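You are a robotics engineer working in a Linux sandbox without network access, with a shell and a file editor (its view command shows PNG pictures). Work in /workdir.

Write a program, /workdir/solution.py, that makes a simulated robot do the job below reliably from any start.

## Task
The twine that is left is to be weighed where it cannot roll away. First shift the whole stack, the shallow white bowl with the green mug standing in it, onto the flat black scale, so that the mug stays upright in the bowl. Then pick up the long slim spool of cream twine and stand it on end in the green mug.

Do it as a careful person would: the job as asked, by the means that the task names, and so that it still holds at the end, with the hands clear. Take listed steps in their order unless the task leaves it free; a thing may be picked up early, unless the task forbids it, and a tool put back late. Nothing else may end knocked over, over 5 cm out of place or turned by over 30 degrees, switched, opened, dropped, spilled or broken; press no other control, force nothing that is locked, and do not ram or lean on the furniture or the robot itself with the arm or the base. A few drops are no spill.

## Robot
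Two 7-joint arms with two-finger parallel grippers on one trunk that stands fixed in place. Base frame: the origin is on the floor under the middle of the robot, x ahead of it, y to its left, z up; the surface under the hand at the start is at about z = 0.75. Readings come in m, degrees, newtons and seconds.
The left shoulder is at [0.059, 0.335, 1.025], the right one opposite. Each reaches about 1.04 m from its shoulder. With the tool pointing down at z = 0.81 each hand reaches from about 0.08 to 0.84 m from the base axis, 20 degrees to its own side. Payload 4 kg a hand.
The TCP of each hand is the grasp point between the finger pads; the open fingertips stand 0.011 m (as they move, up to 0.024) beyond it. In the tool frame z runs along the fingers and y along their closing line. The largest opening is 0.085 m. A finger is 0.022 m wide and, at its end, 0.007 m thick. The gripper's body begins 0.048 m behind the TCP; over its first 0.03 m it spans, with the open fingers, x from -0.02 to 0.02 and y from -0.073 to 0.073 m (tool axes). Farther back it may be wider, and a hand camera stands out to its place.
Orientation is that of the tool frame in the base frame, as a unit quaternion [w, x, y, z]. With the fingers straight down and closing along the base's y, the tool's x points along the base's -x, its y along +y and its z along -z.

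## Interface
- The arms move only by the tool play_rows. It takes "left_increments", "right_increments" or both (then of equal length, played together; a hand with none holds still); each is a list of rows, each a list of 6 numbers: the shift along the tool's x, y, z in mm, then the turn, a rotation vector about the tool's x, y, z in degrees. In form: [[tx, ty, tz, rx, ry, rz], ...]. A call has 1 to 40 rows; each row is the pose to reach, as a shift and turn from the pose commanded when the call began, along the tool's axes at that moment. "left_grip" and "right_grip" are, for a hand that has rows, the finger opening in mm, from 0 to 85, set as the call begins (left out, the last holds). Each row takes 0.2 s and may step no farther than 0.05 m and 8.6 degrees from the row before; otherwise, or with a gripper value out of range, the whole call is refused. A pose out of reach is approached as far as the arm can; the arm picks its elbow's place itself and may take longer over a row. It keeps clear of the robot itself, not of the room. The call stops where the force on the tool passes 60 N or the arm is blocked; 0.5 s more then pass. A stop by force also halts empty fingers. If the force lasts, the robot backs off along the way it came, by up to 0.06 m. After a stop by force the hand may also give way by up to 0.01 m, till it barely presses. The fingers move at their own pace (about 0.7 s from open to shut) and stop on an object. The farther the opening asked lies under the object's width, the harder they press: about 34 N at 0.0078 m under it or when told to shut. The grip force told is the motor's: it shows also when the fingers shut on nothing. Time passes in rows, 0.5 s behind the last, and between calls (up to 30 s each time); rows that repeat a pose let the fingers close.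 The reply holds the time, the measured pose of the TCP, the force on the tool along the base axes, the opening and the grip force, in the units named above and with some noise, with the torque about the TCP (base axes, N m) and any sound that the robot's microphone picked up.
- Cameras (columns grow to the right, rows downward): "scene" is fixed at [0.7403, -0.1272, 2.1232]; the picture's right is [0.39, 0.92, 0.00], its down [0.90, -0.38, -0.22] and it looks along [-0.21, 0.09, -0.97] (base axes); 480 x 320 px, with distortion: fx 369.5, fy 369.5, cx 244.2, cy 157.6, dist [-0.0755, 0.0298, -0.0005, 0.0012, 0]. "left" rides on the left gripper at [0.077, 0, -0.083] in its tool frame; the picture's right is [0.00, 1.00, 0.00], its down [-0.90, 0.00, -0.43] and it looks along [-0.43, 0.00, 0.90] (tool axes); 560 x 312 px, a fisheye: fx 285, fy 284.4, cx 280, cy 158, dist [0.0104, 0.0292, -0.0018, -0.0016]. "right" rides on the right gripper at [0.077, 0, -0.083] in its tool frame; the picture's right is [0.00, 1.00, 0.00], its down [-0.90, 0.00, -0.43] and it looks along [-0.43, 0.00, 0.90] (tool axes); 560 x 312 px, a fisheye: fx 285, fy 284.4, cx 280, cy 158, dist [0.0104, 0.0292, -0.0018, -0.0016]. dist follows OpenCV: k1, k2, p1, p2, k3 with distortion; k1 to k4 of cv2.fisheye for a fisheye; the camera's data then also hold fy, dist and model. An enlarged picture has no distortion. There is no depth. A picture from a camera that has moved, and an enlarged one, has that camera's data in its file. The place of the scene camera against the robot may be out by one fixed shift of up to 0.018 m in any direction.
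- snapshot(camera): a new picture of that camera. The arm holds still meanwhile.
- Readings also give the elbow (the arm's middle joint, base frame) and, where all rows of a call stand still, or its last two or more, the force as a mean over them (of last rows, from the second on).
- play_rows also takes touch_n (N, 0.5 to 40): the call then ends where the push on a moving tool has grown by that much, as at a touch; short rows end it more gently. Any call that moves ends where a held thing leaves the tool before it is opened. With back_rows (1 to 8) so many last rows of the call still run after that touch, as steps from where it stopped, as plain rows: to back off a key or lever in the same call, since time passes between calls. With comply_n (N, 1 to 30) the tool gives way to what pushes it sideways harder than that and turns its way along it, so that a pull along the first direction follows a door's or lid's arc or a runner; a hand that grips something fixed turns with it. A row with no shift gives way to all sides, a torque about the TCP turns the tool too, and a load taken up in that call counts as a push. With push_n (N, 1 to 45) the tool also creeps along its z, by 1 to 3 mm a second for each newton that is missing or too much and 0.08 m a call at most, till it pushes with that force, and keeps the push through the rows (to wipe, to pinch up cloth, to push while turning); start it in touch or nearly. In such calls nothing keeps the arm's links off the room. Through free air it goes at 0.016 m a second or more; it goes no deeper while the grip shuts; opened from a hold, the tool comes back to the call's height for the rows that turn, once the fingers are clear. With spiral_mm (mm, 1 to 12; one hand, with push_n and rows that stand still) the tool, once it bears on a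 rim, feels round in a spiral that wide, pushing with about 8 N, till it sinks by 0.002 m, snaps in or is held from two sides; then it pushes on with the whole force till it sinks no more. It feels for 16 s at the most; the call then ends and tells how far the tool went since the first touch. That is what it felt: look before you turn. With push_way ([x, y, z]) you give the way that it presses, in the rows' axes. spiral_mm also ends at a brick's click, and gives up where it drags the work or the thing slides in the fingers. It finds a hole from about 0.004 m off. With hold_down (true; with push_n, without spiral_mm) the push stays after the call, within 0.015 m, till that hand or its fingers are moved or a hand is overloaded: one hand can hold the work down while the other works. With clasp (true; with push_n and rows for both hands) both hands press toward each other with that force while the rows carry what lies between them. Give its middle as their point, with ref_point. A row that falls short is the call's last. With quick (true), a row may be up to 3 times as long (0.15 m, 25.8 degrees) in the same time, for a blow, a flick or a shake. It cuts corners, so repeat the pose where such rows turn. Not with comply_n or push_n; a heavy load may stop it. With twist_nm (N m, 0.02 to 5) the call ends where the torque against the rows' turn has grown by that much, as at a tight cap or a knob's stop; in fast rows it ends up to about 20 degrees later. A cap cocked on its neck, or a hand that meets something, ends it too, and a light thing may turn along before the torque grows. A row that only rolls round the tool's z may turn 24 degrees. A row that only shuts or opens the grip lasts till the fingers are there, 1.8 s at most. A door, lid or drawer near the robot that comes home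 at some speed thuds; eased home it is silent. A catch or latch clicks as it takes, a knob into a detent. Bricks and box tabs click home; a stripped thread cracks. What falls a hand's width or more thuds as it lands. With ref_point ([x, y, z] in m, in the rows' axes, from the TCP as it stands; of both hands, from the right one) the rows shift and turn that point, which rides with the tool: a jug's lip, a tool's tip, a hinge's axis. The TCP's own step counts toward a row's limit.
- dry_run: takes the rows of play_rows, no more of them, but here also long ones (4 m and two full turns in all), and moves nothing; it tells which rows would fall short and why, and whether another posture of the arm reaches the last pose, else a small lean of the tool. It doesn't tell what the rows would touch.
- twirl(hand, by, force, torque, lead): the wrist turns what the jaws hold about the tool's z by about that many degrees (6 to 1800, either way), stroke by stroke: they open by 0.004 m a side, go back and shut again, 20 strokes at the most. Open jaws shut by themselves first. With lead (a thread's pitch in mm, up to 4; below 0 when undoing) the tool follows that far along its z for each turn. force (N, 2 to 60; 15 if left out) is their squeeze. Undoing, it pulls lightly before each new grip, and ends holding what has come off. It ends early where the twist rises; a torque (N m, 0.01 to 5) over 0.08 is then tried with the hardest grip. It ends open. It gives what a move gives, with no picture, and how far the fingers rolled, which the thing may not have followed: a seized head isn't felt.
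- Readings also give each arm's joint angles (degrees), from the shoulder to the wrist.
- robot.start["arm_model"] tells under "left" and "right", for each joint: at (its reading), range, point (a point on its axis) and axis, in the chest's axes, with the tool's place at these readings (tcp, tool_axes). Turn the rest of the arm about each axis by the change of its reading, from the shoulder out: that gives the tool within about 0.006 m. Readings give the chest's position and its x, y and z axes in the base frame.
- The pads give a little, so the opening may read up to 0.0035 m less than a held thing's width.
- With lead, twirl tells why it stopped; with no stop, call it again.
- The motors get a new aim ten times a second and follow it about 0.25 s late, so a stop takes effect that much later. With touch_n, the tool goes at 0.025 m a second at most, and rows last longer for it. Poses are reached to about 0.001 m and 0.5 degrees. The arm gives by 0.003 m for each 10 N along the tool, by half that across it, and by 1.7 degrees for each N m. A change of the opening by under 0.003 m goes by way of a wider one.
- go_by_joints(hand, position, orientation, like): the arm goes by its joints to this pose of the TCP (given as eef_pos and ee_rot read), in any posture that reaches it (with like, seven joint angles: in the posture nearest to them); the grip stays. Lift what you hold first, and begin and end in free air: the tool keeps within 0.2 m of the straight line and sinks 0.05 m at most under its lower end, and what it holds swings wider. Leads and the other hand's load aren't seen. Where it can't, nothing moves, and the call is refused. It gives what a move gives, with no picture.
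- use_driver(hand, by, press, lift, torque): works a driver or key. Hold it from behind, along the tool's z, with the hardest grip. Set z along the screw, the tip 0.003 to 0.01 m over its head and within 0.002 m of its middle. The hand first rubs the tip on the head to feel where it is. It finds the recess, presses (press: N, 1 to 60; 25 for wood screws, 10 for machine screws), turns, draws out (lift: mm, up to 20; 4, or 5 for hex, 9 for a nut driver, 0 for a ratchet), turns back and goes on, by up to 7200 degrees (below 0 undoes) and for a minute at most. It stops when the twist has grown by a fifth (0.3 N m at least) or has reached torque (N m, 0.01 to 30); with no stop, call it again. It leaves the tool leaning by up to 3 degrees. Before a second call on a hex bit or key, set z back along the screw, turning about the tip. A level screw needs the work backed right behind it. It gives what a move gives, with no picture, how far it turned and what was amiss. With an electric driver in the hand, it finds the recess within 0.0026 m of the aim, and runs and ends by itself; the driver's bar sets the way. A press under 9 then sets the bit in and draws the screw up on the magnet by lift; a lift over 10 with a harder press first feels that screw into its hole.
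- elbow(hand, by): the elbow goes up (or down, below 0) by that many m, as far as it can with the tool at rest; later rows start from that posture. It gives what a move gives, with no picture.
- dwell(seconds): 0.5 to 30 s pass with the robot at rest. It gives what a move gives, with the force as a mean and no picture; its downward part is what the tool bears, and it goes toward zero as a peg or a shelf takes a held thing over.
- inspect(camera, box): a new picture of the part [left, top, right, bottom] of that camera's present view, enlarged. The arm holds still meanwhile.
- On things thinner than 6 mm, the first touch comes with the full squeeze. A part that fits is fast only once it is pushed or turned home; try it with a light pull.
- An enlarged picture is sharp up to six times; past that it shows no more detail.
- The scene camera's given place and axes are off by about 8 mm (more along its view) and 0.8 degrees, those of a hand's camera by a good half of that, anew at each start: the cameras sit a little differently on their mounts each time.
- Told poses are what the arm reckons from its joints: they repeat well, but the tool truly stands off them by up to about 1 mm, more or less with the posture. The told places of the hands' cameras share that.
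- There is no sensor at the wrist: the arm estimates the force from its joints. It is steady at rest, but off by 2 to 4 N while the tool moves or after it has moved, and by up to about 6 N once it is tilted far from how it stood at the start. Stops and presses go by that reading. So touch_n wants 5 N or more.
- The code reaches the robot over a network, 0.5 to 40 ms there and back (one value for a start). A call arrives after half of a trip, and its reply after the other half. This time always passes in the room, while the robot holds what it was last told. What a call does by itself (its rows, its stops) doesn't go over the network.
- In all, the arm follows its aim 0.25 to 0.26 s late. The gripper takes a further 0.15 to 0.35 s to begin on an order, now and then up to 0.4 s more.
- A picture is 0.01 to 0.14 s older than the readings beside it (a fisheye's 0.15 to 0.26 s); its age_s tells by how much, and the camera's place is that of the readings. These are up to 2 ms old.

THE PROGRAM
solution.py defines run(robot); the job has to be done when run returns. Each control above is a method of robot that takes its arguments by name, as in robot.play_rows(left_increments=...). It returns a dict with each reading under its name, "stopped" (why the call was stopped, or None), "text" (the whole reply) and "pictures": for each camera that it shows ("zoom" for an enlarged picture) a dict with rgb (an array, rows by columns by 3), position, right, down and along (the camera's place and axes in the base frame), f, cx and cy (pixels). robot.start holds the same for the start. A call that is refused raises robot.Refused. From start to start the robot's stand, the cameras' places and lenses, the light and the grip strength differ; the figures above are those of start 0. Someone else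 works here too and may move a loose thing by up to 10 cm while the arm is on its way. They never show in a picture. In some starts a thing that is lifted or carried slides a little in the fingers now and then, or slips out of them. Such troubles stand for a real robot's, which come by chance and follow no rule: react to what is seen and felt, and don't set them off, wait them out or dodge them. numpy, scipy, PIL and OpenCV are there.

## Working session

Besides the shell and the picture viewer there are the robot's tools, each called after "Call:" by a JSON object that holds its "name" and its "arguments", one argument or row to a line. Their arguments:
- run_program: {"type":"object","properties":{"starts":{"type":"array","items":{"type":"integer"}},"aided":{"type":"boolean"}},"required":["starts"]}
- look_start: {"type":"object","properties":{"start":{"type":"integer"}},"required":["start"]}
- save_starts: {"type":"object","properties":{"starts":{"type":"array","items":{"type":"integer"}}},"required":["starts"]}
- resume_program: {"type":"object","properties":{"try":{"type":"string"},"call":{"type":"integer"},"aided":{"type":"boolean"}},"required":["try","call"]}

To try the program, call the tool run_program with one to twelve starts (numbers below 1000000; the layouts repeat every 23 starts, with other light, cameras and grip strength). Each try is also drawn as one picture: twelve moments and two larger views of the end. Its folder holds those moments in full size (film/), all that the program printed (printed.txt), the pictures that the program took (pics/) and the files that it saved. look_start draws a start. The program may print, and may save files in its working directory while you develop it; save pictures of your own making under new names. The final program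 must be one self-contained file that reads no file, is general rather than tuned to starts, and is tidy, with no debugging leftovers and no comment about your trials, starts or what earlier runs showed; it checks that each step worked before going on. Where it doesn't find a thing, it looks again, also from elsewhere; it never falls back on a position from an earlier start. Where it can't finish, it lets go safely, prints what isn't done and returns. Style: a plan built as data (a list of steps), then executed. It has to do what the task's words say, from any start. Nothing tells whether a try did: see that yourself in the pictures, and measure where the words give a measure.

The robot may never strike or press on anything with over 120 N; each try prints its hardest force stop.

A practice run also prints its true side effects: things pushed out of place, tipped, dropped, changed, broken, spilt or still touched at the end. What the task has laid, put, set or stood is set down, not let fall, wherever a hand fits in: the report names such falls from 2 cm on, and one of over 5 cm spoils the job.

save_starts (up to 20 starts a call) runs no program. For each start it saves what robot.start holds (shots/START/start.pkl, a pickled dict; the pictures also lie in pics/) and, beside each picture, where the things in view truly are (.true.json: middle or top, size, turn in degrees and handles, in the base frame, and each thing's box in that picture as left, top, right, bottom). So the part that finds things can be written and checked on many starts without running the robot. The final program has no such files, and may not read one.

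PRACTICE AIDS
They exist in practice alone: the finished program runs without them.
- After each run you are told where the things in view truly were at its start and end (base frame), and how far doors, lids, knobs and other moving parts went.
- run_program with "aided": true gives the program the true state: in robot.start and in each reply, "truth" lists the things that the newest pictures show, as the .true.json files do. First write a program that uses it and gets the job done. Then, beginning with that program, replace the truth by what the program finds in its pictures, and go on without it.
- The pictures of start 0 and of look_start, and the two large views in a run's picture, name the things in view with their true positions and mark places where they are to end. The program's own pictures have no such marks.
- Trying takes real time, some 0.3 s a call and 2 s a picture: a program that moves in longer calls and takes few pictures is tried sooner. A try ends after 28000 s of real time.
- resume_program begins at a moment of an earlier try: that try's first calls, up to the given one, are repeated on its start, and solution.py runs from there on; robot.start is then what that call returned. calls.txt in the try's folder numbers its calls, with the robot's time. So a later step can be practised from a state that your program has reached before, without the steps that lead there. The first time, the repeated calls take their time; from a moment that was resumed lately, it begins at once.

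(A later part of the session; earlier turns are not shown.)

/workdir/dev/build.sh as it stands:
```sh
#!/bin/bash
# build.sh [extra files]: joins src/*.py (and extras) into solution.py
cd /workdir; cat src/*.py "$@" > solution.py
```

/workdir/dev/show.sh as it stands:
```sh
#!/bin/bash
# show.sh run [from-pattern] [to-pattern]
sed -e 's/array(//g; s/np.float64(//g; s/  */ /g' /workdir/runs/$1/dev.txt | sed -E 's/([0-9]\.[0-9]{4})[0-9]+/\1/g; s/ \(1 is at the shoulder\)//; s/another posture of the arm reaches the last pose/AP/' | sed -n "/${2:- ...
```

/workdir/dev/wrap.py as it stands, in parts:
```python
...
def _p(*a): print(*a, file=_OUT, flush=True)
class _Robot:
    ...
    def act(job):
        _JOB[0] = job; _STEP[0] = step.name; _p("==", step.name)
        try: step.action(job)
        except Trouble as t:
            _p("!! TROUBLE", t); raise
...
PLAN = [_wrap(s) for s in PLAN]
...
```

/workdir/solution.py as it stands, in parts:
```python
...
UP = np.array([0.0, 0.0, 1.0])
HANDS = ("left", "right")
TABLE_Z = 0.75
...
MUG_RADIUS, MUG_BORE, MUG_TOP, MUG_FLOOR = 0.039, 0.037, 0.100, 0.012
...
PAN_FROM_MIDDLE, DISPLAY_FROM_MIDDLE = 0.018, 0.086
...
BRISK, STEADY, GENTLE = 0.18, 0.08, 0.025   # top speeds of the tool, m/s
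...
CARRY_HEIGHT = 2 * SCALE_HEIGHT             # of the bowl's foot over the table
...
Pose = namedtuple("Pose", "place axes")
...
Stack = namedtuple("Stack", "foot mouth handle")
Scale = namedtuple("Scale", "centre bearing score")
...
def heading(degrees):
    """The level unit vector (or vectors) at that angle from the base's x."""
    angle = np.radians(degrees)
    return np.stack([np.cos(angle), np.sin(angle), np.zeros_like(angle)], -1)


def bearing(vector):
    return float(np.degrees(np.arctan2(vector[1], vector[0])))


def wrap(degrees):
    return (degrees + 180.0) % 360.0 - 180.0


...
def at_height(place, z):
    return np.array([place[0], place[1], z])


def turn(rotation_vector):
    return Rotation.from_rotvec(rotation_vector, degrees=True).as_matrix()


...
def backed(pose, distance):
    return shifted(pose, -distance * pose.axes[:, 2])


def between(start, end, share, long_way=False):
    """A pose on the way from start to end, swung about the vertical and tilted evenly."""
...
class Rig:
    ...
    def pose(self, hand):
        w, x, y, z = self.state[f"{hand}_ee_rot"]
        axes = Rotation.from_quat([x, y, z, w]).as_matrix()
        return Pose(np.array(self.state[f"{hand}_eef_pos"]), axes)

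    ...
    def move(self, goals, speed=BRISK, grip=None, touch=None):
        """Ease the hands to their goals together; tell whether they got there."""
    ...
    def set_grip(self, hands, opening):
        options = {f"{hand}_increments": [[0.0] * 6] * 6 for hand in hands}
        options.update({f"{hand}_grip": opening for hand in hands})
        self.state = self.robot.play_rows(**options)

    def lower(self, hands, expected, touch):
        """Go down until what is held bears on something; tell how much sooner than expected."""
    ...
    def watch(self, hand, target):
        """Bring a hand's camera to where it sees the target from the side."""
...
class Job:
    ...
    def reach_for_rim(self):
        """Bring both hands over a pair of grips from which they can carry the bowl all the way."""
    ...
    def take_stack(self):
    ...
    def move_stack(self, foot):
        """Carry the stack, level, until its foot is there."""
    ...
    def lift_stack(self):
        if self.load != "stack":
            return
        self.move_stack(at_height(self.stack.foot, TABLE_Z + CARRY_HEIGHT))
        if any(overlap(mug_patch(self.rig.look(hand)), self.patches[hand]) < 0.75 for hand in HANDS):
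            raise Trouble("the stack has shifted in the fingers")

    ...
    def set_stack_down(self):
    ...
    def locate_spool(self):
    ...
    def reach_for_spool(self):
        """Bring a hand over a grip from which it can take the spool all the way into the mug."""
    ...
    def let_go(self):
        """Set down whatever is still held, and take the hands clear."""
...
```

View /workdir/runs/012_start26/film.png

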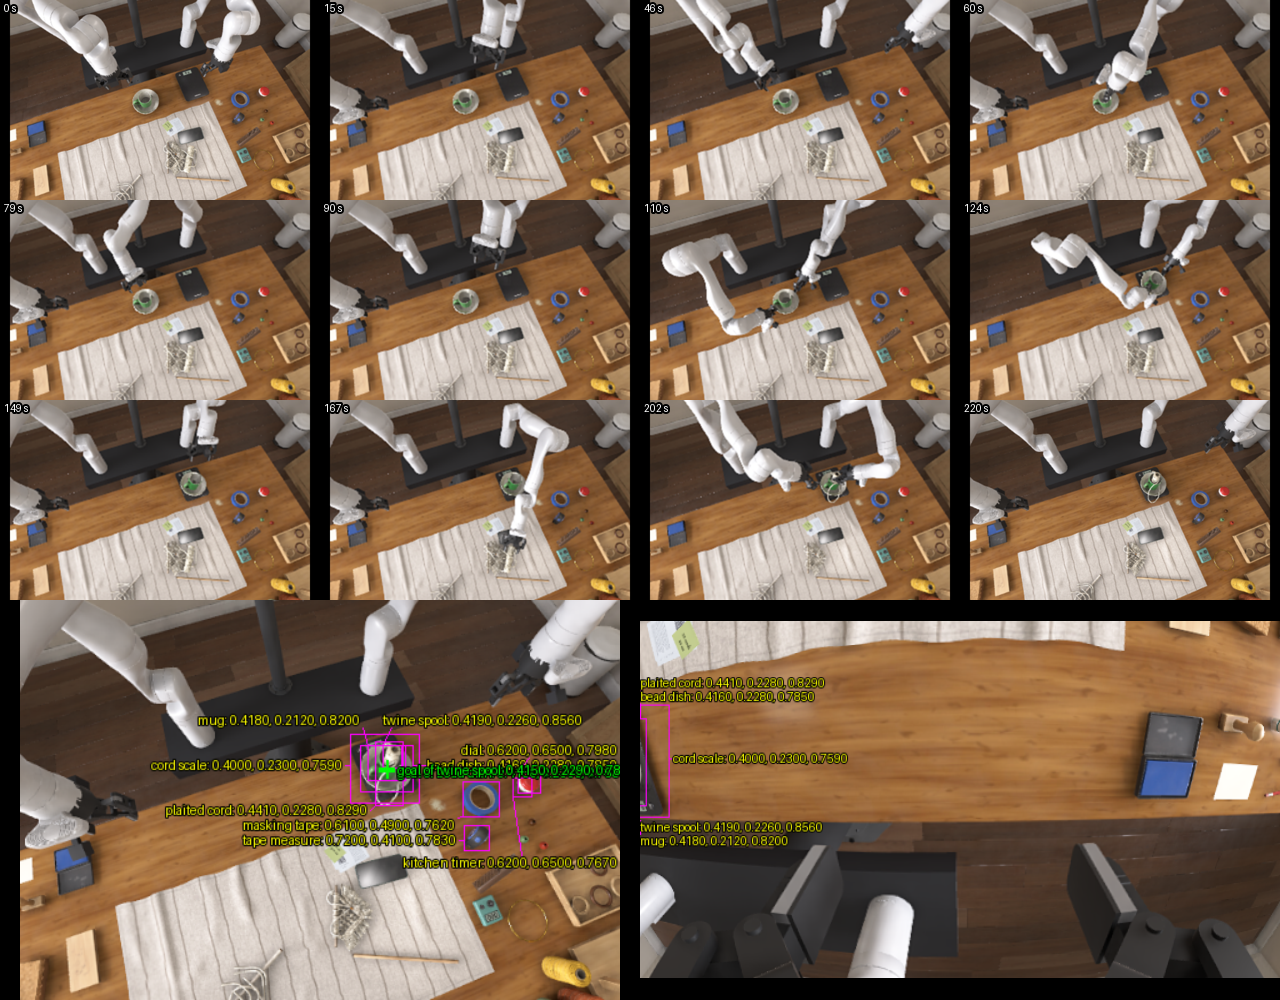

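```bash
cd /workdir; for r in 26 29 27; do echo "#### $r"; dev/show.sh 012_start$r | sed -n '/== lift the stack/,/== find the spool/p' | sed 's/twine spool[^t]*t[0-9]* //; s/cord scale \[.*//; s/ q\[[^]]*\]//g; s/STOP.*: the force on the tool changed.*/TOUCH/' | cut -c1-210; done
```

```text
#### 26
== lift the stack
 play 117.4 l [0.3891, -0.0254, 0.8208] w0.0058 F[1.4, -1.2, -8.4] r [0.4648, -0.1711, 0.8206] w0.0058 F[-2.4, 0.9, -0.5] 
 PIC 17 {'camera': 'left'} bead dish [0.422, -0.101, 0.803] y-89.0 t1 mug [0.422, -0.119, 0.839] y-89.0 t1 
 overlap 0.9763
 PIC 18 {'camera': 'right'} bead dish [0.422, -0.101, 0.803] y-89.0 t1 mug [0.423, -0.119, 0.839] y-89.0 t1 
 overlap 0.9844
== carry it over the scale
 play 124.4 l [0.3839, 0.3057, 0.8225] w0.0051 F[0.1, 0.4, -4.4] r [0.4622, 0.1581, 0.8211] w0.0058 F[-1.3, -1.7, -4.2] 
 PIC 19 {'camera': 'left'} bead dish [0.417, 0.227, 0.802] y-87.0 t5 mug [0.42, 0.211, 0.839] y-87.0 t5 
 PIC 20 {'camera': 'right'} bead dish [0.417, 0.227, 0.802] y-87.0 t5 mug [0.42, 0.211, 0.839] y-87.0 t5 
 find_scale Scale(centre=[0.3983, 0.2288, 0.768 ]), bearing=1.875), score=0.1734)
== set it down
 play 126.4 l [0.3836, 0.3059, 0.8104] w0.0048 F[1.4, 1.0, -5.1] r [0.4632, 0.159, 0.8084] w0.0061 F[-0.7, -1.6, -0.7] STOP stopped in row 6 (left hand): 
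 play 127.6 l [0.3833, 0.3058, 0.81] w0.0051 F[1.3, 0.3, -4.4] r [0.4631, 0.1589, 0.8079] w0.0061 F[-1.7, -1.3, -0.8] STOP stopped in row 4 (left hand): t
 play 130.0 l [0.3843, 0.3057, 0.8088] w0.0259 F[0.3, -0.9, -4.3] r [0.4623, 0.1593, 0.8079] w0.0259 F[-1.6, -1.4, 0.5] 
 play 132.7 l [0.362, 0.3568, 0.8929] w0.0259 F[-0.1, 0.3, -4.1] r [0.4923, 0.1137, 0.8923] w0.0259 F[-1.8, 0.1, 0.0] 
 play 134.4 l [0.3621, 0.356, 0.9994] w0.0259 F[0.5, -1.2, -3.2] r [0.4926, 0.1136, 1.0] w0.0259 F[-2.6, 0.6, -0.5] 
== check the stack on the scale
 play 140.2 r [0.4589, -0.4693, 1.1228] w0.0851 F[-2.0, 1.5, -1.1] 
 play 143.1 l [0.371, 0.2429, 1.0153] w0.0851 F[0.0, 0.6, -2.8] 
 PIC 21 {'camera': 'left'} bead dish [0.415, 0.228, 0.785] y-86.0 t0 mug [0.418, 0.212, 0.82] y-82.0 t0 
 find_bowl_rim Ring(centre=[0.4166, 0.2269, 0.801 ]), radius=0.0838), score=0.8391)
 find_mug_rim Ring(centre=[0.4161, 0.2284, 0.868 ]), radius=0.0374), score=0.5916)
 find_handle -81.6135
 find_scale Scale(centre=[0.4005, 0.2295, 0.768 ]), bearing=0.4687), score=0.8126)
== find the spool
#### 29
== lift the stack
 play 102.0 l [0.3882, -0.0256, 0.8206] w0.006 F[1.1, 0.8, -3.8] r [0.4641, -0.1716, 0.8209] w0.0052 F[-2.0, -0.6, -2.6] 
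 PIC 17 {'camera': 'left'} bead dish [0.421, -0.101, 0.803] y-90.0 t1 mug [0.421, -0.119, 0.839] y-90.0 t1 
 overlap 0.9808
 PIC 18 {'camera': 'right'} bead dish [0.421, -0.101, 0.803] y-90.0 t1 mug [0.421, -0.119, 0.839] y-90.0 t1 
 overlap 0.9843
== carry it over the scale
 play 109.0 l [0.3866, 0.3061, 0.8196] w0.0064 F[2.7, 3.9, -0.9] r [0.464, 0.1588, 0.8198] w0.0048 F[-3.5, -4.4, -3.1] 
 PIC 19 {'camera': 'left'} bead dish [0.421, 0.23, 0.8] y-93.0 t0 mug [0.42, 0.212, 0.836] y-92.0 t0 
 PIC 20 {'camera': 'right'} bead dish [0.421, 0.23, 0.8] y-93.0 t0 mug [0.42, 0.212, 0.836] y-92.0 t0 
 find_scale Scale(centre=[0.399, 0.228, 0.768]), bearing=1.4062), score=0.1718)
== set it down
 play 111.2 l [0.3877, 0.3074, 0.804] w0.006 F[0.7, 3.1, -0.3] r [0.464, 0.1594, 0.8038] w0.0044 F[-2.4, -2.9, 1.6] STOP stopped in row 7 (left hand): the 
 play 113.6 l [0.387, 0.3065, 0.8043] w0.026 F[1.1, 0.3, -1.3] r [0.4673, 0.1587, 0.804] w0.026 F[-0.1, 1.2, 1.3] 
 play 116.3 l [0.3651, 0.356, 0.8884] w0.026 F[-0.3, 1.5, -1.3] r [0.4961, 0.1121, 0.888] w0.026 F[0.2, 2.2, -0.6] 
 play 118.0 l [0.365, 0.3551, 0.9992] w0.026 F[0.0, 1.1, -2.5] r [0.4959, 0.1127, 1.0004] w0.026 F[-0.8, 0.5, -0.3] 
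== check the stack on the scale
 play 123.8 r [0.4609, -0.4699, 1.1248] w0.0852 F[-0.9, 1.8, -0.7] 
 play 126.8 l [0.3733, 0.2438, 1.0155] w0.0852 F[-0.4, 0.7, 0.1] 
 PIC 21 {'camera': 'left'} bead dish [0.425, 0.233, 0.785] y-94.0 t0 mug [0.423, 0.214, 0.82] y-93.0 t0 
 find_bowl_rim Ring(centre=[0.4249, 0.2312, 0.801 ]), radius=0.0838), score=0.8612)
 find_mug_rim Ring(centre=[0.4247, 0.2309, 0.868 ]), radius=0.0374), score=0.6151)
 find_handle -93.7983
 find_scale Scale(centre=[0.402, 0.228, 0.768]), bearing=-0.4687), score=0.7677)
== find the spool
#### 27
== lift the stack
 play 104.9 l [0.4002, -0.1215, 0.8199] w0.0038 F[0.5, -2.6, -3.7] r [0.4635, -0.2699, 0.8197] w0.0053 F[0.7, 2.5, -2.6] 
 PIC 17 {'camera': 'left'} bead dish [0.421, -0.2, 0.803] y-90.0 t1 mug [0.421, -0.218, 0.839] y-90.0 t1 
 overlap 0.9800
 PIC 18 {'camera': 'right'} bead dish [0.421, -0.2, 0.803] y-90.0 t1 mug [0.421, -0.218, 0.839] y-90.0 t1 
 overlap 0.9849
== carry it over the scale
 play 111.8 l [0.3993, 0.211, 0.8193] w0.0038 F[2.9, 1.6, 1.4] r [0.4665, 0.059, 0.8165] w0.0053 F[1.2, -2.7, -3.9] 
 PIC 19 {'camera': 'left'} bead dish [0.423, 0.129, 0.798] y-90.0 t3 mug [0.424, 0.112, 0.834] y-90.0 t3 
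 PIC 20 {'camera': 'right'} bead dish [0.423, 0.129, 0.798] y-90.0 t3 mug [0.424, 0.112, 0.834] y-90.0 t3 
 find_scale Scale(centre=[0.3975, 0.129 , 0.768 ]), bearing=0.4687), score=0.1868)
== set it down
 play 113.7 l [0.3986, 0.21, 0.807] w0.0038 F[1.0, 3.4, 1.1] r [0.4682, 0.0597, 0.8036] w0.0056 F[1.7, -2.3, -3.2] STOP stopped in row 6 (left hand): the f
 play 115.8 l [0.3976, 0.2092, 0.8071] w0.0259 F[-1.6, -0.8, 2.0] r [0.4689, 0.0599, 0.8036] w0.0259 F[1.6, -0.3, -1.0] 
 play 118.5 l [0.3842, 0.2617, 0.8911] w0.0259 F[-0.6, 0.2, -0.3] r [0.4977, 0.0135, 0.8875] w0.0259 F[2.5, -0.8, 0.0] 
 play 120.2 l [0.3844, 0.2612, 0.9996] w0.0259 F[0.6, -0.4, 0.0] r [0.4969, 0.0139, 1.0001] w0.0259 F[0.6, -0.8, -4.1] 
== check the stack on the scale
 play 125.1 r [0.4558, -0.4678, 1.1231] w0.0851 F[0.7, 0.2, -3.0] 
 play 128.2 l [0.3796, 0.1538, 1.0156] w0.0851 F[-2.3, 0.8, 0.3] 
 PIC 21 {'camera': 'left'} bead dish [0.426, 0.132, 0.785] y-91.0 t0 mug [0.426, 0.115, 0.82] y-91.0 t0 
 find_bowl_rim Ring(centre=[0.4269, 0.131 , 0.801 ]), radius=0.0838), score=0.8728)
 find_mug_rim Ring(centre=[0.4273, 0.1324, 0.868 ]), radius=0.0375), score=0.5897)
 find_handle -90.9774
 find_scale Scale(centre=[0.4027, 0.1283, 0.768 ]), bearing=0.0), score=0.7540)
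== find the spool
```

```bash
cd /workdir; ls runs/012_start26; head -5 runs/012_start26/calls.txt | cut -c1-200; python - <<'E'
import pickle
for s in range(23):
    d=pickle.load(open(f'shots/{s}/start.pkl','rb'))
    import json,glob
    t=json.load(open(glob.glob(f'shots/{s}/pics/*scene.true.json')[0]))
    t=t if isinstance(t,list) else t.get('things') or list(t.values())[0]
    b=[x for x in t if x['name']=='bead dish']
    print(s,d['left_eef_pos'],b[0]['centre'] if b else None, end=' | ')
E
```

```text
calls.txt
dev.txt
film
film.png
log.pkl
pics
printed.txt
solution.py
1 0.0 s dry_run
2 8.6 s play_rows
3 8.6 s dry_run
4 15.3 s play_rows
5 15.4 s snapshot
0 [0.4149, 0.1988, 1.1313] [0.42, -0.1, 0.767] | 1 [0.4542, 0.0729, 1.0296] [0.42, -0.2, 0.767] | 2 [0.4346, 0.1508, 1.0537] [0.42, -0.15, 0.767] | 3 [0.4084, 0.2107, 1.1186] [0.42, -0.1, 0.767] | 4 [0.4525, 0.0829, 1.0913] [0.42, -0.2, 0.767] | 5 [0.4426, 0.1249, 1.1241] [0.42, -0.15, 0.767] | 6 [0.4097, 0.2087, 1.1299] [0.42, -0.1, 0.767] | 7 [0.4505, 0.0935, 1.0805] [0.42, -0.2, 0.767] | 8 [0.4422, 0.1263, 1.1354] [0.42, -0.15, 0.767] | 9 [0.5115, 0.186, 1.0343] [0.42, -0.1, 0.767] | 10 [0.4483, 0.0993, 1.0639] [0.42, -0.2, 0.767] | 11 [0.4465, 0.1092, 1.0377] [0.42, -0.15, 0.767] | 12 [0.4848, 0.2455, 1.0615] [0.42, -0.1, 0.767] | 13 [0.4491, 0.099, 1.0837] [0.42, -0.2, 0.767] | 14 [0.4999, 0.2139, 1.0302] [0.42, -0.15, 0.767] | 15 [0.4428, 0.1261, 1.0623] [0.42, -0.2, 0.767] | 16 [0.5152, 0.1744, 1.0308] [0.42, -0.15, 0.767] | 17 [0.4368, 0.1441, 1.0933] [0.42, -0.2, 0.767] | 18 [0.4198, 0.1878, 1.1348] [0.42, -0.15, 0.767] | 19 [0.4978, 0.2173, 1.0313] [0.42, -0.15, 0.767] | 20 [0.4444, 0.1187, 1.095] [0.42, -0.15, 0.767] | 21 [0.4957, 0.2224, 1.0438] [0.42, -0.15, 0.767] | 22 [0.4465, 0.1104, 1.0923] [0.42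, -0.15, 0.767] | 
```

```bash
cd /workdir; cat > dev/fault.py <<'E'


# ---------------------------------------------------------------- dev fault injection
_KEYS = {0.4149:0,0.4542:1,0.4346:2,0.4084:3,0.4525:4,0.4426:5,0.4097:6,0.4505:7,0.4422:8,0.5115:9,0.4483:10,0.4465:11,0.4848:12,0.4491:13,0.4999:14,0.4428:15,0.5152:16,0.4368:17,0.4198:18,0.4978:19,0.4444:20,0.4957:21}
def _once(name, before=None, after=None):
    """hook a plan step once"""
    i = [s.name for s in PLAN].index(name); act = PLAN[i].action; done = []
    def hooked(job):
        first = not done; done.append(1)
        if first and before: _p("?? FAULT before", name); before(job)
        act(job)
        if first and after: _p("?? FAULT after", name); after(job)
    PLAN[i] = PLAN[i]._replace(action=hooked)
def _displace_stack(d):
    def f(job):
        job.scale = Scale(job.stack.foot + [d[0] - PAN_FROM_MIDDLE, d[1], 0], 0.0, 1)
        job.take_stack(); job.lift_stack(); job.move_stack(at_height(job.pan, TABLE_Z + CARRY_HEIGHT)); job.set_stack_down()
        job.scale = None
    return f
def _displace_stack_stale(d):
    def f(job):
        old = job.stack; _displace_stack(d)(job); job.stack = old
    return f
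def _drop_spool(at):
    def f(job):
        orig = job.move_spool; n = [0]
        def ms(goal, speed=STEADY):
            n[0] += 1
            if n[0] == int(np.ceil(at)):
                share = at - np.ceil(at) + 1
                job.rig.move({job.hand: between(job.rig.pose(job.hand), goal, share)}, speed)
                _p("?? DROP"); job.rig.set_grip([job.hand], 60); job.rig.set_grip([job.hand], 0); job.move_spool = orig
            orig(goal, speed)
        job.move_spool = ms
    return f
def _lean_spool(deg, way):
    def f(job):
        rig = job.rig
        rig.lower([job.hand], 0.02 + MUG_TOP - MUG_FLOOR - 0.012, touch=5)
        p = rig.pose(job.hand); R = turn(deg * heading(way + 90)); piv = p.place - UP * 0.085
        rig.move({job.hand: Pose(piv + R @ (p.place - piv), R @ p.axes)}, GENTLE, touch=6)
        rig.set_grip([job.hand], 72); job.load = None
        rig.move({job.hand: backed(rig.pose(job.hand), 0.1)}, STEADY)
    return f
def _stale_scale(d):
    def f(job): job.scale = job.scale._replace(centre=job.scale.centre + [d[0], d[1], 0])
    return f
def _stale_spool(d):
    def f(job): job.spool = job.spool._replace(centre=job.spool.centre + [d[0], d[1], 0])
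    return f
def _stale_rim(d):
    def f(job):
        orig = job.reach_for_rim
        def r():
            job.reach_for_rim = orig
            job.stack = job.stack._replace(foot=job.stack.foot + [d[0], d[1], 0]); return orig()
        job.reach_for_rim = r
    return f
def _stale_mug(d):
    def f(job):
        s = np.array([d[0], d[1], 0]); job.stack = job.stack._replace(foot=job.stack.foot + s, mouth=job.stack.mouth + s)
        job.scale = job.scale._replace(centre=job.scale.centre + s)
    return f
def _drop_bowl(hands, share):
    def f(job):
        job.move_stack(job.stack.foot + share * at_height(job.pan - job.stack.foot, 0))
        _p("?? DROP"); job.rig.set_grip(hands, 26); job.rig.set_grip(hands, 0)
    return f
def _coverage(seed, n):
    def f(job):
        rng = np.random.default_rng(seed); rig = job.rig
        job.locate_spool(); stack, scale, spool = job.stack, job.scale, job.spool
        for k in range(n):
            d = heading(rng.uniform(0, 360)) * 0.1; which = k % 3
            job.stack = stack._replace(foot=stack.foot + d * (which == 0), handle=stack.handle + rng.uniform(-25, 25) * (which == 0))
            job.scale = scale._replace(centre=scale.centre + d * (which == 1))
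            job.spool = spool._replace(centre=spool.centre + d * (which == 2), axis=heading(bearing(spool.axis) + rng.uniform(-90, 90) * (which == 2)))
            res = []
            try:
                if which < 2:
                    res.append("rim"); job.reach_for_rim(); job.let_go()
                job.stack = Stack(job.pan, job.pan + UP * MUG_TOP, -90)
                if which > 0:
                    res.append("spool"); job.reach_for_spool(); res.append(job.hand)
                    for h in HANDS: res.append("watch"); rig.watch(h, job.stack.mouth + UP * 0.03) if h != job.hand else None
                res.append("OK")
            except Trouble as t: res.append("FAIL " + str(t))
            _p("?? COVER", ["stack", "scale", "spool"][which], d, round(bearing(job.spool.axis)), res); job.let_go()
        raise SystemExit
    return f
exec(_SCENARIOS)
_run2 = run
def run(robot):
    n = _KEYS.get(robot.start["left_eef_pos"][0])
    if n in SCEN: _p("?? SCENARIO", n); SCEN[n]()
    try: _run2(robot)
    except SystemExit: pass
E
cat > dev/fbuild.sh <<'E'
#!/bin/bash
# usage: fbuild.sh scenario-file
cd /workdir; { cat dev/wrap.py; echo "_SCENARIOS = '''"; cat $1; echo "'''"; cat dev/fault.py; } > /tmp/tail.py; dev/build.sh /tmp/tail.py
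E
chmod +x dev/fbuild.sh
cat > dev/s1.py <<'E'
SCEN = {
0: lambda: _once("true the cameras", after=_displace_stack_stale((0.07, -0.07))),
1: lambda: _once("true the cameras", after=_displace_stack_stale((-0.02, -0.10))),
2: lambda: _once("carry it to the mug", before=_drop_spool(1)),
3: lambda: _once("carry it to the mug", before=_drop_spool(1.6)),
4: lambda: _once("carry it to the mug", before=_drop_spool(2.6)),
5: lambda: _once("stand it in the mug", before=_lean_spool(19, 0)),
6: lambda: _once("find the scale", after=_stale_scale((0.05, -0.07))),
7: lambda: (_once("take the bowl by its rim", before=_stale_rim((0.04, 0.04))), _once("find the spool", after=_stale_spool((-0.04, 0.05))), _once("find the spool", before=_stale_mug((0.03, -0.06)))),
8: lambda: _once("carry it over the scale", before=_drop_bowl(["left"], 0.2)),
9: lambda: _once("carry it over the scale", before=_drop_bowl(HANDS, 0.15)),
10: lambda: _once("find the scale", after=_coverage(1, 18)),
12: lambda: _once("find the scale", after=_coverage(2, 18)),
}
E
dev/fbuild.sh dev/s1.py; python -c "import ast;ast.parse(open('solution.py').read())"
```

```text
(no output)
```

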